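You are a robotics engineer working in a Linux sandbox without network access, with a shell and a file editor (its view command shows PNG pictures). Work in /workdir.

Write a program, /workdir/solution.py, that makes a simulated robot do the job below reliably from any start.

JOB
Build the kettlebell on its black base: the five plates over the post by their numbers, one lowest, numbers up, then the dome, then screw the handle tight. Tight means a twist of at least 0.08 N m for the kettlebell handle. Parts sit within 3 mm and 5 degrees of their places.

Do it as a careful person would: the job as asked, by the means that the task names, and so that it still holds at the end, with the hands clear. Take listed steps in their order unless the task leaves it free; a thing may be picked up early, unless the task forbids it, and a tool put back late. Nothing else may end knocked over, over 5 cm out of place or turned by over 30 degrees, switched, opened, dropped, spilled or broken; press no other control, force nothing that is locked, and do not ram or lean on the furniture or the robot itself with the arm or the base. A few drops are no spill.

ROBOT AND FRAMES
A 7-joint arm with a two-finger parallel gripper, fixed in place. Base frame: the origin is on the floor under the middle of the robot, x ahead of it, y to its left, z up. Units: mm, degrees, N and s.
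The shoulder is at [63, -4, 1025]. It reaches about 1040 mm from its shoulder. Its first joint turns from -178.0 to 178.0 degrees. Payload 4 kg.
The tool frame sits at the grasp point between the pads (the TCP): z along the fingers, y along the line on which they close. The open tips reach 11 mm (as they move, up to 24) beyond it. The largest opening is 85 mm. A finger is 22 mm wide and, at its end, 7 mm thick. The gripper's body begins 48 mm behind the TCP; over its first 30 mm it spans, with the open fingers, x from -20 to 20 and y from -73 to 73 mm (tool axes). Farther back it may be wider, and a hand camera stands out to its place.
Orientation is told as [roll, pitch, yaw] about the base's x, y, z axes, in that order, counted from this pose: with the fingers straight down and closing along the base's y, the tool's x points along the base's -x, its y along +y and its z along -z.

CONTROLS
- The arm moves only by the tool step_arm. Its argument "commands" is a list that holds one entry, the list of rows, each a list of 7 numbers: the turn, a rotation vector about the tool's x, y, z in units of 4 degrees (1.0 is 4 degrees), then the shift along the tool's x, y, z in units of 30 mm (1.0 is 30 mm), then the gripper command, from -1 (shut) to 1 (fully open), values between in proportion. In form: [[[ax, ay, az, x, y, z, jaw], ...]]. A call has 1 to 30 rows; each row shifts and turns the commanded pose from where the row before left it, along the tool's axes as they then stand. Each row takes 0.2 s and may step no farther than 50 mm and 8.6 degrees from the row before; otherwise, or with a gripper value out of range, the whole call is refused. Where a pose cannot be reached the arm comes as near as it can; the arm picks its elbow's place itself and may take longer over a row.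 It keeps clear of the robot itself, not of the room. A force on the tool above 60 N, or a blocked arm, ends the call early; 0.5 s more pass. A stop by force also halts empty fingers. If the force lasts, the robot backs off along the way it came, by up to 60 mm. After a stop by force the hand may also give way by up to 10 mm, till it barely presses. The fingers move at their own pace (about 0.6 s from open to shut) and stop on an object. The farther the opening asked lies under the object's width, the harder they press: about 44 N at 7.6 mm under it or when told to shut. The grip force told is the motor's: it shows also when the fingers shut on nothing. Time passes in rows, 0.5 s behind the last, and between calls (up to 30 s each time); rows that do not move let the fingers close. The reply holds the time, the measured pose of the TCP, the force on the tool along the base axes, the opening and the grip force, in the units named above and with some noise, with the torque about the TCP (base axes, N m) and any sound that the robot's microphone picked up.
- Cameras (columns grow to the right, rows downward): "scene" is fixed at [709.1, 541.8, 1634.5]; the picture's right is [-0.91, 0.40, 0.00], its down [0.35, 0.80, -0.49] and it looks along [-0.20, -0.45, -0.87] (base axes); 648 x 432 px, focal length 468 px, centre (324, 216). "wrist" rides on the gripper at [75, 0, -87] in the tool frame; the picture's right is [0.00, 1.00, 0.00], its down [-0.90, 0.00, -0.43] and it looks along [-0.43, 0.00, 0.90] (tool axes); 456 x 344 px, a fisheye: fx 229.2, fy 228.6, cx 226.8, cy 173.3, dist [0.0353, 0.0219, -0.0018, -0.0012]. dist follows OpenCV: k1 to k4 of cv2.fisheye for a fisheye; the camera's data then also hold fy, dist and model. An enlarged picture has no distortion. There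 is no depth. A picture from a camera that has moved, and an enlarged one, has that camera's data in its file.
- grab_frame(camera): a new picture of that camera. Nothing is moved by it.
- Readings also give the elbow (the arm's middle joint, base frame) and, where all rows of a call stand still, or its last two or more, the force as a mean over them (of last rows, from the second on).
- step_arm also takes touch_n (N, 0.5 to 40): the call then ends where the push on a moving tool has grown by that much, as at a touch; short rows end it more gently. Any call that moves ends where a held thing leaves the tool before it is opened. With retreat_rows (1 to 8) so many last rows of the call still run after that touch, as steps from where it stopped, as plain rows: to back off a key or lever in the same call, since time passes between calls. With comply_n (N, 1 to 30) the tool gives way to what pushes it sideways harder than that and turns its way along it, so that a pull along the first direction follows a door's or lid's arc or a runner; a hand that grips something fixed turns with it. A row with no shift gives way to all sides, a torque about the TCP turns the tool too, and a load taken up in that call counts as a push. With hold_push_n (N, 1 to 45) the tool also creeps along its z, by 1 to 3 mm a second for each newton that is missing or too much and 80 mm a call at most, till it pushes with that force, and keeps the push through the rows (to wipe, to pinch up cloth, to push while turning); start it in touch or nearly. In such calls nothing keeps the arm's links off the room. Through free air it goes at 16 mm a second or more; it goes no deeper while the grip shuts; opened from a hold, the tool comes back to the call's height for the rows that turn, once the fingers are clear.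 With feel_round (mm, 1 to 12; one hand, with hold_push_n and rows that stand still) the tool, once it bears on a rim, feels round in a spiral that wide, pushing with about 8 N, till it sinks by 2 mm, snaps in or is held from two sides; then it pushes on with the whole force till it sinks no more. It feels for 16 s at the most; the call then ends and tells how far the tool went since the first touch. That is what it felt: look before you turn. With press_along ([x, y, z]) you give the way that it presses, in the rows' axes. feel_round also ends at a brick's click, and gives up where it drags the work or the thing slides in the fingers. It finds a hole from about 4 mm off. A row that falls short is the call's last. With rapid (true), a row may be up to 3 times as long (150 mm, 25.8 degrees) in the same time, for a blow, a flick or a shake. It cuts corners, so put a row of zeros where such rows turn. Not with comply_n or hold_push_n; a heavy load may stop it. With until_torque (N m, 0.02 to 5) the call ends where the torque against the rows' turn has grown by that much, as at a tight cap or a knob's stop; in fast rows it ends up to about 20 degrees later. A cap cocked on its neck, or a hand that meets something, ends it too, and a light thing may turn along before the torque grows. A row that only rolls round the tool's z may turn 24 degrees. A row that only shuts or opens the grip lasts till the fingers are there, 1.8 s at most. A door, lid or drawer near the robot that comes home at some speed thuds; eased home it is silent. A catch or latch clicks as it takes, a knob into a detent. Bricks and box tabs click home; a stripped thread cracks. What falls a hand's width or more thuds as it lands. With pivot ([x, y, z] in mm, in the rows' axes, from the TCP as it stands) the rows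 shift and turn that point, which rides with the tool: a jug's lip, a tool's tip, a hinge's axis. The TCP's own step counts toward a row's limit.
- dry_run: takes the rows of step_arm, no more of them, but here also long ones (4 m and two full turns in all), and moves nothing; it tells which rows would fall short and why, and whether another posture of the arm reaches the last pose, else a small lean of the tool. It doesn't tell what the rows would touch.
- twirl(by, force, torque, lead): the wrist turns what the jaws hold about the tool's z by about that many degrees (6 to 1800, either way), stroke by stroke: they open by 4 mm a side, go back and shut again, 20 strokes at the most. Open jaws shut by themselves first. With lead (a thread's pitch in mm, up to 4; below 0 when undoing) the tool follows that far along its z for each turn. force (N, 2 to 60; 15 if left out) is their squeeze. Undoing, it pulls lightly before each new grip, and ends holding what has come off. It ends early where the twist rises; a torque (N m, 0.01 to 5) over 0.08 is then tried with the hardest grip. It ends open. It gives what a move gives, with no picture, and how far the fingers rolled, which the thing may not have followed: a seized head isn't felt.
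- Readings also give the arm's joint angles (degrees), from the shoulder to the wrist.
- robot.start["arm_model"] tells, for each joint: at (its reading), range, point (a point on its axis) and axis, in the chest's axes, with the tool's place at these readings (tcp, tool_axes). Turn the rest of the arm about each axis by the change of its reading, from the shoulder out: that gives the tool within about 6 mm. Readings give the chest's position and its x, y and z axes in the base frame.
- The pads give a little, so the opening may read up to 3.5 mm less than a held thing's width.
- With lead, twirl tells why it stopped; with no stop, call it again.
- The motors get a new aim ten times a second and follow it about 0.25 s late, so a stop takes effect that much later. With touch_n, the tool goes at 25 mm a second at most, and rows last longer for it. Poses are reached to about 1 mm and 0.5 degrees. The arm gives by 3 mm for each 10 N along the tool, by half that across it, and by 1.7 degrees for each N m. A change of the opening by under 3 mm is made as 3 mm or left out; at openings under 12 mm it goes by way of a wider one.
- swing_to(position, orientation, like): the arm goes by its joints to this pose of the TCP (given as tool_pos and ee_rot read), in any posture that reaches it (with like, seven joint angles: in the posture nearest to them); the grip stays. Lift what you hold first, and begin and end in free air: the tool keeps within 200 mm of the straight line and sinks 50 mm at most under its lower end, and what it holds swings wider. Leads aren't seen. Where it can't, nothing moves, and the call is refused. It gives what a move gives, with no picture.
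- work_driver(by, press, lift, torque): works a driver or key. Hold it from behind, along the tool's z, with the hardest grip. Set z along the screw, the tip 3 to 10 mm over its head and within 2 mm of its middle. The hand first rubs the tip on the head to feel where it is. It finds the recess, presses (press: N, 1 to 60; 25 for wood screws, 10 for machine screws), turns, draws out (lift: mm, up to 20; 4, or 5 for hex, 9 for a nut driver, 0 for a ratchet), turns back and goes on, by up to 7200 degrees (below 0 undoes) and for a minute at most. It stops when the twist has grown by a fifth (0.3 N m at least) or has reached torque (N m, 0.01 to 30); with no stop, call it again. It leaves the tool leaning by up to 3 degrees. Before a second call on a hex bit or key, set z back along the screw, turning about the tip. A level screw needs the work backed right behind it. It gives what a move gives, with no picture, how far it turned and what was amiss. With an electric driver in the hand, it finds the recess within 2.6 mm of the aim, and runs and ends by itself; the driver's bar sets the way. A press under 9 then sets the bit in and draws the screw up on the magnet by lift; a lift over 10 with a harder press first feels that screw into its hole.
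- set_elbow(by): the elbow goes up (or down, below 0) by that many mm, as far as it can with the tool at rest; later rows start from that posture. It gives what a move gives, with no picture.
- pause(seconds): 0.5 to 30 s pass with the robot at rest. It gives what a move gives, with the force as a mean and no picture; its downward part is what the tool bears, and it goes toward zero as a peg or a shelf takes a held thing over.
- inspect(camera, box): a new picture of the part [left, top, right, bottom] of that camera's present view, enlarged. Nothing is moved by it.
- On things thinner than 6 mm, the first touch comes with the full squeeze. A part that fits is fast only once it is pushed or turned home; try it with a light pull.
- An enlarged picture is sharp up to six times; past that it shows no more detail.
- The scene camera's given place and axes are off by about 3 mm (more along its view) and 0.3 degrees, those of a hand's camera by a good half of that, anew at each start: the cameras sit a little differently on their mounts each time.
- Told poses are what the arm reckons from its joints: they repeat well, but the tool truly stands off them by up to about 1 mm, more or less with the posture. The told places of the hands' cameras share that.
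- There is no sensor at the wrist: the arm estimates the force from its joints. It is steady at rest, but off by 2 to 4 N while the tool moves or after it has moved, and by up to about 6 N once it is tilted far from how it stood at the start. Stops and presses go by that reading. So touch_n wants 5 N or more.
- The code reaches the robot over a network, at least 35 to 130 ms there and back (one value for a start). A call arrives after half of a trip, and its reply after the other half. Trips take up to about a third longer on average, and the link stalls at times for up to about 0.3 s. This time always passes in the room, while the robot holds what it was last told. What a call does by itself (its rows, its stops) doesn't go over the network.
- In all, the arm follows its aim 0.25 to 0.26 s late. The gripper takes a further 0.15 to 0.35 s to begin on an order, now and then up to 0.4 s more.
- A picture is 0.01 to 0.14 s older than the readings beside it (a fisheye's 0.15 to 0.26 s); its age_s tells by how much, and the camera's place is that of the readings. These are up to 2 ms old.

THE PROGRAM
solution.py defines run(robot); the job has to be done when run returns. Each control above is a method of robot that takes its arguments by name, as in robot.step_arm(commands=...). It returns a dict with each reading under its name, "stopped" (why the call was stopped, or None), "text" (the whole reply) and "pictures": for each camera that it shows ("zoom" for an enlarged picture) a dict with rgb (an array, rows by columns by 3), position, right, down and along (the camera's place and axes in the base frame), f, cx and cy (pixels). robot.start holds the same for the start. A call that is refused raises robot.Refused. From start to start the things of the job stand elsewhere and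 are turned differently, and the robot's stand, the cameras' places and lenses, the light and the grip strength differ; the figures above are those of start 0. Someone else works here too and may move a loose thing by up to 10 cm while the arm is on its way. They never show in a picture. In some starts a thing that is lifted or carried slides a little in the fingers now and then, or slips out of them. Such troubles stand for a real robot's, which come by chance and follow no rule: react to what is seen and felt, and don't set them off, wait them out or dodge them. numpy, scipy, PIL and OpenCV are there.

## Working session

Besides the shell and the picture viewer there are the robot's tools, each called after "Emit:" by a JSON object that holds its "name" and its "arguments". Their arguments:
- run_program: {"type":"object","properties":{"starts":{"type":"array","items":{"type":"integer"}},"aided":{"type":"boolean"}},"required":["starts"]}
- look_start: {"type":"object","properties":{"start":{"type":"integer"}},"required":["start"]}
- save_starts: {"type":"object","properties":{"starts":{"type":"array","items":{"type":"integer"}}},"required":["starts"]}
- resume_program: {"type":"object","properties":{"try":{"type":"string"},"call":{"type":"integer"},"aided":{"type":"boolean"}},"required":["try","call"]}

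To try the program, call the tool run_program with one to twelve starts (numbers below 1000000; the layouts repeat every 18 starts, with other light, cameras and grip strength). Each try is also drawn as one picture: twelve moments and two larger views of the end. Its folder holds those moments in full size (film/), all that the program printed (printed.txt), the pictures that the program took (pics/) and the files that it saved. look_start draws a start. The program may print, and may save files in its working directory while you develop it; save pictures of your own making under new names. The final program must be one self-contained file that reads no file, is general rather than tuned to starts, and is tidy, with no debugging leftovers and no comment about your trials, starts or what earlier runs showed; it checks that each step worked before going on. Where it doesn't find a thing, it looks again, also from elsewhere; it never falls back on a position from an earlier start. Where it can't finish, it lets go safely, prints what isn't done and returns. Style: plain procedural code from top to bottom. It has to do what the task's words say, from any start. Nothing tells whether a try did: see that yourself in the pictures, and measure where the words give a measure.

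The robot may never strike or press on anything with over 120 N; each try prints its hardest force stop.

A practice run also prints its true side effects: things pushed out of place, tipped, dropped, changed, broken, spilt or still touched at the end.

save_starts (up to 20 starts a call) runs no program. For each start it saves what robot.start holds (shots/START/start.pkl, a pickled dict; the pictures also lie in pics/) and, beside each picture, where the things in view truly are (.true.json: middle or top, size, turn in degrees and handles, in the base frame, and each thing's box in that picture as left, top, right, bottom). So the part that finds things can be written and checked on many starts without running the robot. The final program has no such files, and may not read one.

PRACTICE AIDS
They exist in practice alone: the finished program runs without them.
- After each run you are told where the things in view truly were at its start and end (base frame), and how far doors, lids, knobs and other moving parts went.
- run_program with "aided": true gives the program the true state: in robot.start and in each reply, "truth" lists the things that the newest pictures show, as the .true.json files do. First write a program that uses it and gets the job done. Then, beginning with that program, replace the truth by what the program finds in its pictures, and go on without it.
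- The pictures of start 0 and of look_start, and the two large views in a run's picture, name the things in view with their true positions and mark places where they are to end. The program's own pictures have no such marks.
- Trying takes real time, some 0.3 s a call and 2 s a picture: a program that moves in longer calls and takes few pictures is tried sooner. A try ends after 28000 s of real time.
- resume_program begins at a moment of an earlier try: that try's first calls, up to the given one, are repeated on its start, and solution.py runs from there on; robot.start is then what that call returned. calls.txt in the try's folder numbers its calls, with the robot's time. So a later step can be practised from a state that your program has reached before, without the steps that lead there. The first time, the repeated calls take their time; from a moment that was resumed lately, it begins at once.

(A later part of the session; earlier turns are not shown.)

Emit:
{"name": "run_program", "arguments": {"starts": [163,166,168,171,174,176], "aided": true}}

```text
start 163: the program ran to its end; ended at 403 s after 240 calls; force stops 0; side effects: kb dome was dropped, not set down; kb green was dropped, not set down; picture: runs/048_start163/film.png
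truly, at the start (base frame, mm): kettlebell base middle [638.0, 78.0, 816.0], turned 77.0 degrees; red weight plate middle [452.0, -105.0, 765.0], turned -121.0 degrees; orange weight plate middle [396.0, 262.0, 765.0], turned -102.0 degrees; yellow weight plate middle [458.0, -270.0, 765.0], turned -104.0 degrees; green weight plate middle [602.0, 242.0, 765.0], turned 66.0 degrees; blue weight plate middle [439.0, 91.0, 765.0], turned -59.0 degrees; kettlebell dome middle [605.0, -140.0, 773.0], turned -73.0 degrees; kettlebell handle middle [615.0, -227.0, 776.0], turned -170.0 degrees; kitchen timer middle [842.0, 83.0, 1177.0], turned -90.0 degrees; dial middle [842.0, 83.0, 1208.0], turned to 0.0 degrees (shut 0.0, open 355.0)
truly, at the end (base frame, mm): kettlebell base middle [638.0, 78.0, 816.0], turned 77.0 degrees; red weight plate middle [638.0, 77.0, 787.0], turned -82.0 degrees; orange weight plate middle [638.0, 77.0, 797.0], turned -82.0 degrees; yellow weight plate middle [638.0, 77.0, 807.0], turned -82.0 degrees; green weight plate middle [638.0, 77.0, 817.0], turned 98.0 degrees; blue weight plate middle [638.0, 77.0, 827.0], turned -82.0 degrees; kettlebell dome middle [637.0, 78.0, 845.0], turned -65.0 degrees; kettlebell handle middle [616.0, -227.0, 776.0], turned -170.0 degrees; tea towel middle [823.0, 60.0, 763.0], its own corners [[711.0, -106.0, 761.0], [716.0, -104.0, 763.0], [714.0, -97.0, 764.0], [714.0, -92.0, 766.0]], 26% lying open; top left drawer unit drawer middle [589.0, 50.0, 648.0], slid to 0.0 (shut 0.0, open 455.0); kitchen timer middle [842.0, 83.0, 1177.0], turned -90.0 degrees; dial middle [842.0, 83.0, 1208.0], turned to 0.0 degrees (shut 0.0, open 355.0); tea tin middle [852.0, -78.0, 1216.0], turned -80.0 degrees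; second left drawer unit drawer middle [589.0, 50.0, 519.0], slid to 0.0 (shut 0.0, open 455.0); glass storage jar middle [883.0, 212.0, 1242.0], turned 3.0 degrees; lid middle [852.0, -78.0, 1267.0], turned -80.0 degrees
truly, parts that move: dial turns from 0 (shut) to 355 (open) degrees: 0 at the start, 0 to 0 on the way, 0 at the end; top left drawer unit drawer slides from 0 (shut) to 455 (open) mm: 0 at the start, 0 to 0 on the way, 0 at the end; second left drawer unit drawer slides from 0 (shut) to 455 (open) mm: 0 at the start, 0 to 0 on the way, 0 at the end; third left drawer unit drawer slides from 0 (shut) to 455 (open) mm: 0 at the start, 0 to 0 on the way, 0 at the end
stack plate 2: dropped
stack plate 4: dropped
put on the dome: dropped
Not done: start the handle on its thread, screw the handle tight, move the hand clear

start 166: the program ran to its end; ended at 568 s after 337 calls; force stops 0; side effects: none; picture: runs/048_start166/film.png
truly, at the start (base frame, mm): kettlebell base middle [736.0, 74.0, 816.0], turned 162.0 degrees; red weight plate middle [535.0, 18.0, 765.0], turned 0.0 degrees; orange weight plate middle [565.0, 286.0, 765.0], turned -90.0 degrees; yellow weight plate middle [577.0, -246.0, 765.0], turned -138.0 degrees; green weight plate middle [716.0, 271.0, 765.0], turned 115.0 degrees; blue weight plate middle [552.0, 157.0, 765.0], turned -177.0 degrees; kettlebell dome middle [666.0, -89.0, 773.0], turned -86.0 degrees; kettlebell handle middle [788.0, -190.0, 776.0], turned -19.0 degrees
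truly, at the end (base frame, mm): kettlebell base middle [736.0, 74.0, 816.0], turned 162.0 degrees; red weight plate middle [735.0, 74.0, 787.0], turned -83.0 degrees; orange weight plate middle [735.0, 74.0, 797.0], turned -83.0 degrees; yellow weight plate middle [736.0, 75.0, 807.0], turned -82.0 degrees; green weight plate middle [736.0, 74.0, 817.0], turned 96.0 degrees; blue weight plate middle [735.0, 74.0, 827.0], turned 96.0 degrees; kettlebell dome middle [876.0, -29.0, 777.0], turned 180.0 degrees; kettlebell handle middle [788.0, -190.0, 776.0], turned -19.0 degrees
truly, parts that move: top left drawer unit drawer slides from 0 (shut) to 455 (open) mm: 0 at the start, 0 to 0 on the way, 0 at the end; second left drawer unit drawer slides from 0 (shut) to 455 (open) mm: 0 at the start, 0 to 0 on the way, 0 at the end; third left drawer unit drawer slides from 0 (shut) to 455 (open) mm: 0 at the start, 0 to 0 on the way, 0 at the end; spray bottle trigger turns from 0 (shut) to 20 (open) degrees: -0 at the start, -0 to -0 on the way, -0 at the end
stack plate 2: dropped
stack plate 4: dropped
put on the dome: dropped
put on the dome: the arm fell short of a pose
drawing back: stopped in row 8: the arm was blocked (hand on something outside); the commanded pose is now the measured one
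put on the dome: the arm fell short of a pose
drawing back: stopped in row 8: the arm was blocked (hand on something outside); the commanded pose is now the measured one
put on the dome: the arm fell short of a pose
drawing back: stopped in row 8: the arm was blocked (hand on something outside); the commanded pose is now the measured one
put on the dome: the arm fell short of a pose
drawing back: stopped in row 8: the arm was blocked (hand on something outside); the commanded pose is now the measured one
put on the dome: the arm fell short of a pose
drawing back: the arm fell short of a pose
put on the dome: the arm fell short of a pose
Not done: put on the dome, start the handle on its thread, screw the handle tight, move the hand clear

start 168: the program ran to its end; ended at 573 s after 347 calls; force stops 0; side effects: none; picture: runs/048_start168/film.png
truly, at the start (base frame, mm): kettlebell base middle [579.0, 184.0, 816.0], turned 77.0 degrees; red weight plate middle [472.0, 31.0, 765.0], turned -68.0 degrees; orange weight plate middle [459.0, 367.0, 765.0], turned -115.0 degrees; yellow weight plate middle [446.0, -188.0, 765.0], turned -97.0 degrees; green weight plate middle [620.0, 337.0, 765.0], turned 165.0 degrees; blue weight plate middle [434.0, 215.0, 765.0], turned 163.0 degrees; kettlebell dome middle [641.0, 0.0, 773.0], turned -95.0 degrees; kettlebell handle middle [600.0, -177.0, 776.0], turned -171.0 degrees
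truly, at the end (base frame, mm): kettlebell base middle [578.0, 184.0, 816.0], turned 77.0 degrees; red weight plate middle [578.0, 184.0, 787.0], turned -70.0 degrees; orange weight plate middle [579.0, 185.0, 797.0], turned -70.0 degrees; yellow weight plate middle [578.0, 184.0, 807.0], turned -70.0 degrees; green weight plate middle [578.0, 185.0, 817.0], turned 110.0 degrees; blue weight plate middle [578.0, 185.0, 827.0], turned 110.0 degrees; kettlebell dome middle [578.0, 184.0, 845.0], turned -52.0 degrees; kettlebell handle middle [600.0, -177.0, 776.0], turned -171.0 degrees; tea towel middle [836.0, 161.0, 763.0], its own corners [[729.0, -8.0, 761.0], [734.0, -7.0, 763.0], [732.0, 0.0, 764.0], [732.0, 5.0, 766.0]], 26% lying open; tea tin middle [852.0, 22.0, 1216.0], turned -80.0 degrees
truly, parts that move: top left drawer unit drawer slides from 0 (shut) to 455 (open) mm: 0 at the start, 0 to 0 on the way, 0 at the end
stack plate 1: the part slipped out of the fingers
stack plate 2: dropped
stack plate 4: dropped
stack plate 5: the part slipped out of the fingers
put on the dome: dropped
put on the dome: cannot see how dome sits in the hand
put on the dome: the part slipped out of the fingers
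Not done: start the handle on its thread, screw the handle tight, move the hand clear

start 171: the program ran to its end; ended at 545 s after 333 calls; force stops 0; side effects: none; picture: runs/048_start171/film.png
truly, at the start (base frame, mm): kettlebell base middle [624.0, 80.0, 816.0], turned -79.0 degrees; red weight plate middle [553.0, -65.0, 765.0], turned -26.0 degrees; orange weight plate middle [528.0, 308.0, 765.0], turned 18.0 degrees; yellow weight plate middle [481.0, -251.0, 765.0], turned -173.0 degrees; green weight plate middle [692.0, 226.0, 765.0], turned -174.0 degrees; blue weight plate middle [490.0, 85.0, 765.0], turned -84.0 degrees; kettlebell dome middle [746.0, -119.0, 773.0], turned -4.0 degrees; kettlebell handle middle [641.0, -252.0, 776.0], turned -49.0 degrees
truly, at the end (base frame, mm): kettlebell base middle [622.0, 78.0, 816.0], turned -82.0 degrees; red weight plate middle [622.0, 78.0, 787.0], turned -86.0 degrees; orange weight plate middle [622.0, 78.0, 797.0], turned -86.0 degrees; yellow weight plate middle [622.0, 78.0, 807.0], turned -91.0 degrees; green weight plate middle [622.0, 79.0, 817.0], turned 79.0 degrees; blue weight plate middle [622.0, 79.0, 827.0], turned -101.0 degrees; kettlebell dome middle [623.0, 79.0, 845.0], turned 152.0 degrees; kettlebell handle middle [641.0, -252.0, 776.0], turned -49.0 degrees; tea towel middle [871.0, 113.0, 763.0], its own corners [[757.0, -54.0, 761.0], [761.0, -53.0, 763.0], [760.0, -46.0, 764.0], [760.0, -41.0, 766.0]], 26% lying open; kitchen timer middle [892.0, 133.0, 1177.0], turned -90.0 degrees; dial middle [892.0, 133.0, 1208.0], turned to 0.0 degrees (shut 0.0, open 355.0); tea tin middle [902.0, -28.0, 1216.0], turned -80.0 degrees
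truly, parts that move: top left drawer unit drawer slides from 0 (shut) to 455 (open) mm: 0 at the start, 0 to 0 on the way, 0 at the end; second left drawer unit drawer slides from 0 (shut) to 455 (open) mm: 0 at the start, 0 to 0 on the way, 0 at the end; dial turns from 0 (shut) to 355 (open) degrees: 0 at the start, 0 to 0 on the way, 0 at the end; third left drawer unit drawer slides from 0 (shut) to 455 (open) mm: 0 at the start, 0 to 0 on the way, 0 at the end; left counter cupboard door turns from 0 (shut) to 108 (open) degrees: 0 at the start, 0 to 0 on the way, 0 at the end; spray bottle trigger turns from 0 (shut) to 20 (open) degrees: -0 at the start, -0 to -0 on the way, -0 at the end
stack plate 2: dropped
stack plate 4: dropped
put on the dome: dropped
put on the dome: stopped in row 30: the held thing left the tool; the commanded pose is now the measured one
Not done: start the handle on its thread, screw the handle tight, move the hand clear

start 174: the program ran to its end; ended at 683 s after 470 calls; force stops 0; side effects: tea towel was pushed out of place; picture: runs/048_start174/film.png
truly, at the start (base frame, mm): kettlebell base middle [598.0, 200.0, 816.0], turned -88.0 degrees; red weight plate middle [484.0, 73.0, 765.0], turned -86.0 degrees; orange weight plate middle [445.0, 354.0, 765.0], turned 103.0 degrees; yellow weight plate middle [450.0, -100.0, 765.0], turned 173.0 degrees; green weight plate middle [610.0, 344.0, 765.0], turned 76.0 degrees; blue weight plate middle [460.0, 211.0, 765.0], turned 173.0 degrees; kettlebell dome middle [625.0, 54.0, 773.0], turned 174.0 degrees; kettlebell handle middle [601.0, -93.0, 776.0], turned 108.0 degrees; sponge middle [740.0, -210.0, 776.0]; used paper cup middle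 [670.0, -380.0, 799.0], turned -70.0 degrees; tea tin middle [852.0, 72.0, 1216.0], turned -80.0 degrees; used paper cup middle [800.0, -400.0, 799.0], turned -120.0 degrees
truly, at the end (base frame, mm): kettlebell base middle [598.0, 200.0, 816.0], turned -88.0 degrees; red weight plate middle [598.0, 200.0, 787.0], turned -70.0 degrees; orange weight plate middle [598.0, 200.0, 797.0], turned 110.0 degrees; yellow weight plate middle [598.0, 200.0, 807.0], turned -69.0 degrees; green weight plate middle [598.0, 199.0, 817.0], turned 109.0 degrees; blue weight plate middle [598.0, 200.0, 827.0], turned 111.0 degrees; kettlebell dome middle [502.0, -54.0, 774.0], turned -124.0 degrees; kettlebell handle middle [602.0, -94.0, 776.0], turned 109.0 degrees; tea towel middle [640.0, 34.0, 775.0], its own corners [[590.0, -33.0, 761.0], [594.0, -33.0, 764.0], [537.0, -53.0, 761.0], [520.0, -74.0, 807.0]], 24% lying open; sponge middle [740.0, -210.0, 776.0]; top left drawer unit drawer middle [589.0, 200.0, 648.0], slid to 0.0 (shut 0.0, open 455.0); tea tin middle [852.0, 72.0, 1216.0], turned -80.0 degrees; used paper cup middle [670.0, -380.0, 799.0], turned -70.0 degrees
truly, parts that move: top left drawer unit drawer slides from 0 (shut) to 455 (open) mm: 0 at the start, 0 to 0 on the way, 0 at the end; second left drawer unit drawer slides from 0 (shut) to 455 (open) mm: 0 at the start, 0 to 0 on the way, 0 at the end; third left drawer unit drawer slides from 0 (shut) to 455 (open) mm: 0 at the start, 0 to 0 on the way, 0 at the end
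stack plate 2: dropped
stack plate 4: dropped
put on the dome: dropped
put on the dome: dome is no longer where it was
put on the dome: dome is no longer where it was
put on the dome: dome is no longer where it was
put on the dome: dome is no longer where it was
put on the dome: dome is no longer where it was
put on the dome: dome is no longer where it was
Not done: put on the dome, start the handle on its thread, screw the handle tight, move the hand clear

start 176: the program ran to its end; ended at 878 s after 340 calls; force stops 0; side effects: none; picture: runs/048_start176/film.png
truly, at the start (base frame, mm): kettlebell base middle [730.0, 87.0, 816.0], turned 121.0 degrees; red weight plate middle [546.0, -64.0, 765.0], turned -104.0 degrees; orange weight plate middle [532.0, 307.0, 765.0], turned -97.0 degrees; yellow weight plate middle [565.0, -252.0, 765.0], turned -17.0 degrees; green weight plate middle [696.0, 255.0, 765.0], turned 21.0 degrees; blue weight plate middle [542.0, 96.0, 765.0], turned -84.0 degrees; kettlebell dome middle [719.0, -59.0, 773.0], turned -10.0 degrees; kettlebell handle middle [726.0, -170.0, 776.0], turned -160.0 degrees
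truly, at the end (base frame, mm): kettlebell base middle [730.0, 87.0, 816.0], turned 121.0 degrees; red weight plate middle [729.0, 87.0, 787.0], turned -82.0 degrees; orange weight plate middle [729.0, 87.0, 797.0], turned -82.0 degrees; yellow weight plate middle [729.0, 87.0, 807.0], turned 98.0 degrees; green weight plate middle [934.0, 100.0, 769.0], turned -85.0 degrees; blue weight plate middle [542.0, 96.0, 765.0], turned -84.0 degrees; kettlebell dome middle [719.0, -59.0, 773.0], turned -10.0 degrees; kettlebell handle middle [726.0, -170.0, 776.0], turned -160.0 degrees; tea towel middle [924.0, 111.0, 763.0], its own corners [[812.0, -56.0, 761.0], [817.0, -54.0, 763.0], [817.0, -48.0, 764.0], [818.0, -42.0, 766.0]], 26% lying open; top left drawer unit drawer middle [689.0, 100.0, 648.0], slid to 0.0 (shut 0.0, open 455.0); tea tin middle [952.0, -28.0, 1216.0], turned -80.0 degrees
truly, parts that move: top left drawer unit drawer slides from 0 (shut) to 455 (open) mm: 0 at the start, 0 to 0 on the way, 0 at the end; second left drawer unit drawer slides from 0 (shut) to 455 (open) mm: 0 at the start, 0 to 0 on the way, 0 at the end; third left drawer unit drawer slides from 0 (shut) to 455 (open) mm: 0 at the start, 0 to 0 on the way, 0 at the end; left counter cupboard door turns from 0 (shut) to 108 (open) degrees: 0 at the start, 0 to 0 on the way, 0 at the end
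stack plate 2: 2 is not under the fingers
stack plate 2: dropped
stack plate 2: the part slipped out of the fingers
stack plate 4: the part slipped out of the fingers
stack plate 4: the part slipped out of the fingers
stack plate 4: the part slipped out of the fingers
stack plate 4: dropped
stack plate 4: cannot find [4]
stack plate 4: cannot find [4]
stack plate 4: cannot find [4]
Not done: stack plate 4, stack plate 5, put on the dome, start the handle on its thread, screw the handle tight, move the hand clear
```

```bash
cd /workdir; ls dev runs | head -100; wc -l dev/*.py; cat dev/final.py; cat dev/build.sh
```

```text
dev:
act.py
act_v1.py
act_v2.py
act_v3.py
act_v4.py
act_v5.py
act_v6.py
act_v7.py
an.py
build.sh
ev.py
final.py
final_v1.py
harness.py
harness2.py
hb.sh
lib.py
log.py
mont.py
p1.py
p2.py
p3.py
p4.py
p5.py
p6.py
p7.py
p8.py
see.py
see_v2.py
see_v3.py
see_v4.py
show.py
slid.py
slips.py
stats.py

runs:
002_start10
003_start3
004_start14
005_start14
006_start3
007_start3
008_start3
009_start3
010_start3
011_start18
011_start19
011_start20
011_start22
011_start23
011_start26
011_start27
011_start28
011_start29
011_start31
011_start32
011_start35
012_start36
012_start46
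013_start36
013_start39
013_start46
014_start37
014_start39
014_start40
014_start45
015_start36
015_start37
015_start40
015_start45
016_start56
016_start59
016_start60
016_start61
016_start62
016_start64
016_start65
016_start66
016_start67
016_start68
016_start69
016_start71
017_start72
017_start73
017_start75
017_start77
017_start79
017_start89
018_start72
018_start74
018_start76
018_start77
018_start78
018_start80
019_start75
019_start79
019_start81
019_start82
  1061 dev/act.py
   719 dev/act_v1.py
   826 dev/act_v2.py
   966 dev/act_v3.py
  1033 dev/act_v4.py
  1041 dev/act_v5.py
  1036 dev/act_v6.py
  1047 dev/act_v7.py
    32 dev/an.py
    31 dev/ev.py
     9 dev/final.py
  1480 dev/final_v1.py
    39 dev/harness.py
    15 dev/harness2.py
    98 dev/lib.py
    34 dev/log.py
    15 dev/mont.py
    18 dev/p1.py
    25 dev/p2.py
    38 dev/p3.py
    38 dev/p4.py
    48 dev/p5.py
    22 dev/p6.py
    25 dev/p7.py
    29 dev/p8.py
   463 dev/see.py
   389 dev/see_v2.py
   414 dev/see_v3.py
   425 dev/see_v4.py
    11 dev/show.py
    12 dev/slid.py
    14 dev/slips.py
    20 dev/stats.py
 11473 total
import ast
src=open('/workdir/dev/see.py').read()+open('/workdir/dev/act.py').read()
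drop=set()
for n in ast.walk(ast.parse(src)):
    if isinstance(n,ast.Expr) and isinstance(n.value,ast.Call) and getattr(n.value.func,'id','')=='note':
        drop|=set(range(n.lineno,n.end_lineno+1))
out=''.join(l for i,l in enumerate(src.splitlines(True),1) if i not in drop)
assert 'note(' not in out
open('/workdir/solution.py','w').write(out)
cd /workdir && cat dev/see.py dev/act.py dev/log.py $1 > solution.py && python -c "import solution"
```

```bash
cd /workdir; sed -n 1,480p dev/act.py
```

```text
# ---------------------------------------------------------------- moving the hand
# A hand pose has the tool's axes, and its origin at GRIP_POINT between the fingertips. Its heading is the
# direction in which the camera stands out; its lean is a level vector, as long as the angle of the fingers.

def hand_axes(heading, lean):
    """The tool's axes for a heading and a lean."""
    return turn(np.cross(unit(lean), Z), np.linalg.norm(lean)) @ turn(Z, heading - 180) @ FINGERS_DOWN


def heading_and_lean(pose):
    lean = (180 - tilt_of(pose)) * unit(pose[:3, 2] * [1, 1, 0])
    return bearing(hand_axes(0, np.zeros(3)) @ hand_axes(0, lean).T @ pose[:3, 0]), lean


def leaning_hand(position, heading, lean=LOOKING_LEAN):
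    return pose_of(position, hand_axes(heading, lean * direction(heading)))


def azimuth(arm, point):
    return bearing(point - arm.shoulder)


def tool_pose(reading):
    axes = Rotation.from_euler('xyz', reading['ee_rot'], degrees=True).as_matrix() @ FINGERS_DOWN
    return pose_of(reading['tool_pos'], axes)


def hand_pose(arm):
    return tool_pose(arm.reading) @ pose_of(GRIP_POINT)


def within_reach(arm, pose):
    """The pose, with the fingers leaning outward as far as the arm's length demands."""
    axis = np.cross(direction(azimuth(arm, pose[:3, 3])), Z)
    for angle in range(0, 30):
        eased = pose_of(pose[:3, 3], turn(axis, angle) @ pose[:3, :3])
        if np.linalg.norm(place(eased, WRIST) - arm.shoulder) < REACH:
            return eased
    raise Mishap('a place is out of reach')


def overreach(arm, pose):
    """How far each ball of the hand's body, the wrist last, stands out beyond the far side of the work."""
    return place(pose, BODY_BALLS[:, :3])[:, 0] + BODY_BALLS[:, 3] - arm.far_side


def roomy_heading(arm, point, heading):
    """The heading for a leaning hand over a point, turned outward till its wrist keeps off the furniture behind."""
    outward = azimuth(arm, point)
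    for eased in outward + np.linspace(wrap(heading - outward), 0, 19):
        if overreach(arm, leaning_hand(point, eased))[-1] < 0:
            break
    return eased


def clearance(arm, pose, opening, but=None):
    """The gap between the hand at a pose and what stands about; the fingertips may rest on the counter."""
    y = opening / 2
    finger = np.array([(11, y + 7, 0, -8), (-11, y + 7, 0, -8), (0, y + 5, -24, 12), (0, y + 18, -48, 15),
                       (0, y / 2 + 37, -70, 15), (0, 54, -92, 15)])
    balls = np.vstack([BODY_BALLS, finger, finger * [1, -1, 1, 1]])
    centres, radii = place(pose, balls[:, :3]), balls[:, 3]
    gap = np.min(centres[:, 2] - radii - COUNTER)
    for name, part in arm.known.items():
        if name != but:
            shape = shape_of(name)
            if name == 'base':
                shape = np.r_[shape, edge([(0, 0, 0), (0, 0, POST_HEIGHT - 4)], tube=6)]
            distance = np.linalg.norm(centres[:, None] - place(part, shape[:, :3]), axis=2)
            gap = min(gap, np.min(distance - radii[:, None] - np.abs(shape[:, 6])))
    return gap


def send(arm, rows, **options):
    """Run rows of turn (degrees) and shift (mm) along the tool's axes; tells whether they were stopped."""
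    jaw = arm.opening / 42.5 - 1
    rows = [[*(float(v) / 4 for v in row[:3]), *(float(v) / 30 for v in row[3:]), float(jaw)] for row in rows]
    stopped = None
    while rows and not stopped:
        arm.reading = arm.robot.step_arm(commands=[rows[:30]], **options)
        rows, stopped = rows[30:], arm.reading['stopped']
    if arm.held and arm.reading['width'] < arm.held.width - 8:
        arm.fallen[arm.held.name] = middle_of(arm.held.name, held_pose(arm))
        arm.held = None
        raise Mishap('the part slipped out of the fingers')
    if stopped and not options:
        raise Mishap(stopped)
    return bool(stopped)


def move(arm, goal, step=40.0, **options):
    """Move the hand's grip point straight to a pose, turning it the way that spares the last joint."""
    here = hand_pose(arm)
    (head0, lean0), (head1, lean1) = heading_and_lean(here), heading_and_lean(goal)
    out0, out1 = azimuth(arm, here[:3, 3]), azimuth(arm, goal[:3, 3])
    head0, head1 = out0 + wrap(head0 - out0), out1 + wrap(head1 - out1)
    shift = goal[:3, 3] - here[:3, 3]
    count = max(np.linalg.norm(shift) / step, (abs(head1 - head0) + np.linalg.norm(lean1 - lean0)) / 8)
    pace = np.ones(int(count) + 1) if options or count < 1 else np.r_[0.5, np.ones(int(count)), 0.5]
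    rows = []
    for share in np.cumsum(pace) / pace.sum():
        there = pose_of(goal[:3, 3] - (1 - share) * shift,
                        hand_axes(head0 + share * (head1 - head0), lean0 + share * (lean1 - lean0)))
        change = pose_of(GRIP_POINT) @ np.linalg.inv(here) @ there @ pose_of(-GRIP_POINT)
        rows.append([*Rotation.from_matrix(change[:3, :3]).as_rotvec(degrees=True), *change[:3, 3]])
        here = there
    stopped = send(arm, rows if options else rows + [np.zeros(6)], **options)
    if not options and np.linalg.norm(hand_pose(arm)[:3, 3] - goal[:3, 3]) > 12:
        raise Mishap('the arm fell short of a pose')
    return stopped


def settle(arm, goal, step=40.0):
    """Move to a pose and take up what the arm's friction and sag leave over."""
    for _ in range(4):
        move(arm, goal, step)
        error = np.linalg.inv(goal) @ hand_pose(arm)
        if np.linalg.norm(error[:3, 3]) < 0.6 and Rotation.from_matrix(error[:3, :3]).magnitude() < np.radians(0.6):
            break


def travel(arm, goal, step=40.0):
    """Rise clear of the post, then go over to a pose."""
    here = hand_pose(arm)
    if here[2, 3] < TRAVEL - 10 and apart(goal[:3, 3], here[:3, 3]) > 25:
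        move(arm, within_reach(arm, at_height(here, TRAVEL)), step)
    move(arm, within_reach(arm, goal), step)


def unfold(arm):
    """Swing to the first viewpoint, into the posture with the elbow up and the wrist bent down."""
    here = hand_pose(arm)
    if here[2, 3] < COUNTER + 250:
        drawn_in = min(60, np.linalg.norm(here[:2, 3]) - 400) * direction(azimuth(arm, here[:3, 3]))
        rise(arm)
        move(arm, within_reach(arm, shifted(at_height(here, COUNTER + 260), -drawn_in)))
    goal = leaning_hand(VIEWPOINTS[0], 0) @ pose_of(-GRIP_POINT)
    angles = Rotation.from_matrix(goal[:3, :3] @ FINGERS_DOWN).as_euler('xyz', degrees=True)
    arm.reading = arm.robot.swing_to(position=goal[:3, 3].tolist(), orientation=angles.tolist(),
                                     like=[azimuth(arm, goal[:3, 3]), 0, 0, 100, 0, 50, 0])


def straighten(arm):
    """Unfold the arm if its elbow has swung far out or its wrist has flipped over."""
    joints = arm.reading['joint angles']
    if abs(joints[2]) > 60 or abs(joints[4]) > 70 or joints[5] < 0:
        unfold(arm)


def lower(arm, height, slack=3.0, step=2.5):
    """Go down gently till something is touched within slack of a height or below; returns the height reached."""
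    start = hand_pose(arm)
    for push in (6, 9):
        if not move(arm, at_height(start, height - slack - 7), step, touch_n=push):
            return -np.inf
        if hand_pose(arm)[2, 3] < height + slack:
            break
    return hand_pose(arm)[2, 3]


def set_opening(arm, opening):
    """Shut the fingers (0), or open them and so let go of what they hold."""
    arm.opening = opening
    if opening:
        arm.held = None
    send(arm, [np.zeros(6)] * 2)


# ---------------------------------------------------------------- looking

def photograph(arm, points):
    """An enlarged picture from the hand's camera that takes in these points."""
    tool = tool_pose(arm.reading)
    eye = tool @ arm.mount
    uv = project(dict(arm.lens, right=eye[:3, 0], down=eye[:3, 1], along=eye[:3, 2], position=eye[:3, 3]), points)
    size = np.array(arm.lens['rgb'].shape[1::-1])
    low = uv.min(0).clip(0, size - 60)
    box = [*low, *uv.max(0).clip(low + 60, size)]
    cam = dict(arm.robot.inspect(camera='wrist', box=[int(v) for v in box])['pictures']['zoom'])
    cam.update(position=cam['position'] + tool[:3, :3] @ arm.offset, tool=tool, width=arm.reading['width'],
               log=cv2.GaussianBlur(np.log(cam['rgb'].astype(np.float32) + 12), (0, 0), 0.8))
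    return cam


def around(point, radius):
    return point + np.array(arc(radius, 0))


def follow_leads(arm, views, name, rests, loose=False):
    """Take a closer look at the likeliest places of a part in these pictures; returns its pose or None."""
    leads = [lead for cam, area in views for lead in likely_poses(cam, name, rests, *area)]
    tried, best = [], (None, 0.64)
    for _, lead in sorted(leads, key=lambda lead: -lead[0]):
        middle = middle_of(name, lead)
        if best[1] < 0.78 and len(tried) < 4 and all(np.linalg.norm(middle - other) > 40 for other in tried):
            tried.append(middle)
            cam = photograph(arm, around(middle, 110))
            pose, share = spot(cam, name, rests, middle[:2] - 45, middle[:2] + 45, loose)
            note('lead', name, np.round(middle), loose, round(share, 2), None if pose is None else (np.round(middle_of(name, pose), 1), round(tilt_of(pose))))
            if share > best[1]:
                best = pose, share
    return best[0]


def search_counter(arm, views, name, height):
    """A part's pose from pictures of the whole counter, or None; a fallen one may also be propped or on the stack."""
    rests, loose = resting(name, height), name in arm.fallen and height == COUNTER
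    if name != 'handle':
        pose, share = max((spot(cam, name, rests, *area) for cam, area in views), key=lambda found: found[1])
        note('search', name, round(share, 2), None if pose is None else np.round(middle_of(name, pose)))
        if share > (0.7 if loose else 0.55):
            return pose
    pose = follow_leads(arm, views, name, rests) if name == 'handle' or not loose else None
    if pose is None and loose:
        lost = np.array([*arm.fallen[name][:2], COUNTER])
        space = np.r_[around(lost, 200), around(lost + (ABOVE_HANDLE - COUNTER) * Z * (name == 'handle'), 90)]
        view = photograph(arm, space), (lost[:2] - 140, lost[:2] + 140)
        pose = follow_leads(arm, [view], name, fallen_poses(name, seat_height(len(arm.stacked))), loose=True)
    return pose


def survey(arm, wanted, height=COUNTER):
    """Look over the whole counter, from one viewpoint after another, till the wanted parts are found."""
    beside_stack = [post_top(arm) + [-30, side, 125] for side in (-170, 170)] if 'base' in arm.known else []
    for viewpoint in VIEWPOINTS + beside_stack:
        travel(arm, at_height(hand_pose(arm), max(hand_pose(arm)[2, 3], TRAVEL + 30)))
        move(arm, leaning_hand(viewpoint, 0))
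        views = [(photograph(arm, [(u, v, COUNTER) for u in np.linspace(low[0] - 30, high[0] + 60, 3)
                                   for v in (low[1] - 60, high[1] + 60)]), (low, high)) for low, high in AREAS]
        found = {name: search_counter(arm, views, name, height) for name in wanted}
        arm.known.update({name: pose for name, pose in found.items() if pose is not None})
        wanted = [name for name, pose in found.items() if pose is None]
        if not wanted:
            return
    raise Mishap(f'cannot find {wanted}')


def look_at(arm, name, height=COUNTER):
    """From where the hand is, find a part near its last known place; returns its pose and the picture."""
    last, rests = middle_of(name, arm.known[name]), resting(name, height)
    loose = name in arm.fallen and height == COUNTER
    for reach in (25, 120):
        cam = photograph(arm, around(last, 65 + reach))
        pose, share = spot(cam, name, rests + [arm.known[name]] * loose, last[:2] - reach, last[:2] + reach, loose)
        note('look', name, reach, round(share, 2), None if pose is None else (np.round(middle_of(name, pose), 1), round(tilt_of(pose))))
        if share > 0.6:
            arm.known[name] = pose
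            return pose, cam
    if height == COUNTER and name != 'base':
        del arm.known[name]
    raise Mishap(f'{name} is no longer where it was')


def calibrate(arm, name):
    """Find how far the camera sits off its told place, by viewing one plate from three headings."""
    if name not in arm.known:
        survey(arm, [name])
    rows, seen = [], []
    for swing in (-75, 75, 0):
        middle = arm.known[name][:3, 3]
        travel(arm, leaning_hand([middle[0], middle[1], TRAVEL], azimuth(arm, middle) + swing))
        pose, cam = look_at(arm, name)
        seen.append(fit([cam], name, pose, rise=10, start=1.5)[0][:3, 3] - COUNTER * Z)
        rows.append(np.c_[X, Y, -cam['tool'][:3, :3]])
    rows, seen = np.vstack(rows), np.concatenate(seen)
    solution = np.linalg.lstsq(rows, seen, rcond=None)[0]
    note('calibrate', np.round(solution, 1), np.round(rows @ solution - seen, 1))
    if np.abs(rows @ solution - seen).max() > 2:
        raise Mishap('the views of the plate disagree')
    arm.offset = arm.offset + solution[2:]
    arm.known[name][:3, 3] = [*solution[:2], COUNTER]


def seat_height(count):
    """The height of the stack's top with so many parts on the base."""
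    return COUNTER + BASE_HEIGHT + PLATE_HEIGHT * min(count, 5) + DOME_HEIGHT * (count > 5)


def top_of_stack(arm):
    """The name of the stack's top part and the height on which it rests."""
    return (arm.stacked[-1], seat_height(len(arm.stacked) - 1)) if arm.stacked else ('base', COUNTER)


def move_stack_to(arm, point):
    """Note a new place for the base and all that sits on it."""
    for name, height in zip(['base', *arm.stacked], [COUNTER, *map(seat_height, range(6))]):
        arm.known[name] = pose_of([point[0], point[1], height], arm.known.get(name, np.eye(4))[:3, :3])


def find_stack(arm):
    """Search the counter for the stack, by its top part."""
    name, height = top_of_stack(arm)
    survey(arm, [name], height)
    move_stack_to(arm, arm.known[name][:3, 3])


def check_stack(arm):
    """With an empty hand over the post: see that the top part sits round the post, and note where that is."""
    name, height = top_of_stack(arm)
    post = arm.known['base'][:3, 3]
    travel(arm, leaning_hand([post[0], post[1], TRAVEL + 10], azimuth(arm, post)))
    pose, cam = look_at(arm, name, height)
    if apart(pose[:3, 3], post) > 8:
        post = pose[:3, 3]
        move_stack_to(arm, post)
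        travel(arm, leaning_hand([post[0], post[1], TRAVEL + 10], azimuth(arm, post)))
        pose, cam = look_at(arm, name, height)
    if name != 'dome':
        pose, _ = fit([cam], name, pose, rise=10, start=1.5)
    tip = find_tip(cam, np.array([*pose[:2, 3], COUNTER + POST_HEIGHT]))
    note('stack', name, np.round(pose[:3, 3], 1), height, tip if tip is None else np.round(tip, 1))
    if tip is None or apart(tip, pose[:3, 3]) > 2.5 or not -4 < pose[2, 3] - height < 7.5:
        raise Mishap(f'{name} does not sit round the post')
    move_stack_to(arm, tip)


# ---------------------------------------------------------------- picking up

def corner_grip(point, heading, lean):
    """A leaning hand with the lower corners of its fingertips beside a point, to take a low part as deep as can be."""
    corner = point + np.interp(lean, [0, 28, 32, TIPPING_LEAN], [-11, -2, -2, 2]) * direction(heading)
    return leaning_hand(corner, heading, lean) @ pose_of(FINGER_WIDTH / 2 * X)


def plate_grips(name, level, use):
    """Through both windows; or, only to shift the plate, by the rim outside one window."""
    band = PLATE_RADIUS[name] - WINDOW_WALL
    for heading in bearing(level[:3, 0]) + np.array([90, -90]):
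        for lean in (32, 30, 28, 0, TIPPING_LEAN):
            fits = lean == TIPPING_LEAN if use == 'tip' else 28 <= lean <= 32
            yield Grip(corner_grip(level[:3, 3], heading, lean), HUB_WIDTH, HUB_WIDTH + 9, use if fits else 'shift')
        camera_below = corner_grip(level[:3, 3], heading, 32) @ pose_of(np.zeros(3), turn(Z, 180))
        yield Grip(camera_below, HUB_WIDTH, HUB_WIDTH + 9, 'shift')
        for lean, side in product((0, 32), (1, -1)):
            rim = place(level, side * (WINDOW_WALL + band / 2) * X)
            yield Grip(corner_grip(rim, heading, lean), band, band + 12, 'shift')


def dome_grips(level, outward):
    """By the boss, from any side."""
    for swing, lean in product(range(-140, 141, 20), (32, 30, 28, 0)):
        pose = corner_grip(place(level, DOME_SHOULDER * Z), outward + swing, lean)
        yield Grip(pose, BOSS_WIDTH, BOSS_WIDTH + 8.5, 'stack' if lean else 'shift')


def tube_grip(point, heading, lean, use):
    """A grip round the tube of the lying handle, with the fingertips down to the counter."""
    axes = hand_axes(heading, lean)
    corner = np.abs(axes[2, :2]) @ [FINGER_WIDTH / 2, BAR_WIDTH / 2 + 6 + FINGER_THICKNESS]
    pose = pose_of(point + axes[:, 2] * (COUNTER + corner - point[2]) / axes[2, 2], axes)
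    return Grip(pose, BAR_WIDTH, BAR_WIDTH + 11.5, use)


def handle_grips(level, outward, use):
    """By the bar; or, only to shift the lying handle, by a side of its ring."""
    bar, hub = place(level, BAR_HEIGHT * Z), -unit(level[:3, 2] * [1, 1, 0])
    for heading in bearing(level[:3, 0]) + np.array([0, 180]):
        off = np.radians(outward - heading)
        lean = 28 * np.cos(off) * direction(heading)
        if tilt_of(level) < 45:
            for share, fit_for in ((0, use), (1, 'shift')):
                pose = pose_of(bar - BAR_DEPTH * Z, hand_axes(heading, share * lean))
                yield Grip(pose, BAR_WIDTH, BAR_WIDTH + 11.5, fit_for)
            continue
        yield tube_grip(bar, heading, HANDLE_ROLL * hub, use)
        yield tube_grip(bar, heading, lean + HANDLE_ROLL * np.sin(off) * direction(heading + 90), 'shift')
        for side, share in product((1, -1), (0, 1)):
            along = bearing(place(level, [side * 49.2, 0, 71.2]) - place(level, [side * 44.8, 0, 50]))
            along += 180 * (wrap(heading - bearing(level[:3, 0])) ** 2 > 1)
            lean = share * 28 * np.cos(np.radians(outward - along)) * direction(along)
            yield tube_grip(place(level, [side * 47, 0, 60.5]), along, lean, 'last resort')


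def grips_on(arm, name, pose, use):
    """The ways to take a part that lies at a pose; those that don't serve the wanted use can only shift it."""
    level, outward = levelled(name, pose), azimuth(arm, middle_of(name, pose))
    grips = (handle_grips(level, outward, use) if name == 'handle' else
             dome_grips(level, outward) if name == 'dome' else plate_grips(name, level, use))
    return [grip._replace(pose=pose @ np.linalg.inv(level) @ grip.pose) for grip in grips]


def awkwardness(arm, pose, opening, but=None):
    """A cost of a hand's pose; above UNREACHABLE it cannot be taken."""
    heading, lean = heading_and_lean(pose)
    swing, gap = abs(wrap(heading - azimuth(arm, pose[:3, 3]))), clearance(arm, pose, opening, but)
    stretch = np.linalg.norm(place(pose, WRIST) - arm.shoulder)
    failed = sum(np.abs(pose - other)[:3].max(0) @ [40, 40, 40, 1] < 25 for other in arm.blocked)
    beyond, slant = overreach(arm, pose), np.linalg.norm(lean)
    possible = swing < 155 and slant < 72 and gap > -8 and NEAREST < stretch < REACH + 4
    return (swing + 20 * max(0, 8 - gap) + 300 * (gap < 1) + 400 * failed + 10 * max(0, slant - 56)
            + 5 * max(0, beyond.max()) + 700 * (beyond[-1] > 5) + UNREACHABLE * (not possible))


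def choose_grip(arm, name, pose, use):
    """The best grip on a part, and its place in the list of grips."""
    grips = grips_on(arm, name, pose, use)
    costs = [round(awkwardness(arm, grip.pose, grip.opening, name), -1) + 300 * (grip.use != use) for grip in grips]
    return grips[np.argmin(costs)], np.argmin(costs)


def view_part(arm, name, use):
    """Go over a part and look at it, following it if it has moved; returns its pose and the picture."""
    straighten(arm)
    if name not in arm.known:
        survey(arm, [name])
    for _ in range(3):
        last, up = middle_of(name, arm.known[name]), upward(name, arm.known[name])
        grip, _ = choose_grip(arm, name, arm.known[name], use)
        heading = roomy_heading(arm, last, heading_and_lean(grip.pose)[0])
        view = leaning_hand([*last[:2], max(TRAVEL, last[2] + 85)], heading)
        if name == 'handle':
            aside = 110 * grip.pose[:3, 1] * np.sign(grip.pose[:3, 1] @ (arm.shoulder - last))
            view = at_height(shifted(grip.pose, aside * (tilt_of(arm.known[name]) < 45)), view[2, 3] + 10)
        elif name == 'dome' and up[2] < 0.75:
            view = shifted(grip.pose, 60 * up + 20 * Z)
        arm.opening = grip.opening
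        travel(arm, at_height(view, max(view[2, 3], last[2] + 85)))
        if view[2, 3] < last[2] + 85:
            move(arm, within_reach(arm, view))
        pose, cam = look_at(arm, name)
        if np.linalg.norm(middle_of(name, pose) - last) < 20:
            return pose, cam
    raise Mishap(f'{name} does not keep still')


def approach(arm, name, use):
    """Choose a grip, bring the hand close over it and look again; returns the part's pose and the grip."""
    pose, cam = view_part(arm, name, use)
    if name in PLATE_RADIUS and read_number(cam, pose) == 0:
        use = 'tip'
    grip, choice = choose_grip(arm, name, pose, use)
    note('choice', name, choice, grip.use, round(awkwardness(arm, grip.pose, grip.opening, name)), round(clearance(arm, grip.pose, grip.opening, name), 1))
    if awkwardness(arm, grip.pose, grip.opening, name) > UNREACHABLE:
        raise Mishap(f'{name} cannot be reached')
    arm.opening, upright = grip.opening, name == 'handle' and tilt_of(pose) < 45
    near = within_reach(arm, shifted(grip.pose, (48 if upright else 32) * upward(name, pose)))
    if np.abs(near - hand_pose(arm))[:3, :3].max() > 0.15 or not lies_level(name, pose):
        move(arm, within_reach(arm, at_height(near, max(hand_pose(arm)[2, 3], near[2, 3]))))
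    move(arm, near)
    close = photograph(arm, around(middle_of(name, pose), 75))
    cams = [cam, close] if name == 'handle' or not lies_level(name, pose) else [close]
    pose, share = fit(cams, name, pose, rise=5, lean=5, start=3)
    note('free', name, round(share, 2), np.round(middle_of(name, pose), 1), round(tilt_of(pose), 1))
    if lies_level(name, pose):
        pose, share = fit(cams, name, levelled(name, pose), rise=0.5, start=2)
    note('close', name, round(share, 2), np.round(middle_of(name, pose), 1))
    if share < 0.5:
        raise Mishap(f'{name} is not under the fingers')
    arm.known[name] = pose
    return pose, grips_on(arm, name, pose, use)[choice]


def upward(name, pose):
    """The direction that would be straight up if the part lay level."""
    return pose[:3, :3] @ levelled(name, pose)[2, :3]


def pick_up(arm, name, use):
    """Grip a part as deep as it goes; arm.held.use tells what the grip that could be had is good for."""
    pose, grip = approach(arm, name, use)
    upright = name == 'handle' and tilt_of(pose) < 45
    up, spare = upward(name, pose), 2.0 if name == 'dome' else 0.5
    settle(arm, shifted(grip.pose, (36 if upright else 18) * up))
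    arm.blocked.append(grip.pose)
    if lies_level(name, pose) and not upright:
        short = lower(arm, grip.pose[2, 3]) - grip.pose[2, 3]
        move(arm, shifted(grip.pose, (np.clip(short, -4, 20) + spare) * up))
    else:
        move(arm, shifted(grip.pose, spare * up), 3, touch_n=8)
        short = (hand_pose(arm)[:3, 3] - grip.pose[:3, 3]) @ up - spare
    note('touch', name, round(short, 1))
    if abs(short) > 4:
        raise Mishap(f'the fingers did not get down beside {name}')
    set_opening(arm, 0)
    note('grip', name, arm.reading['width'], round(grip.width, 1), np.round(hand_pose(arm)[:3, 3] - grip.pose[:3, 3], 1))
    if abs(arm.reading['width'] - grip.width) > 3:
        raise Mishap(f'the grip on {name} failed')
    arm.blocked.pop()
```

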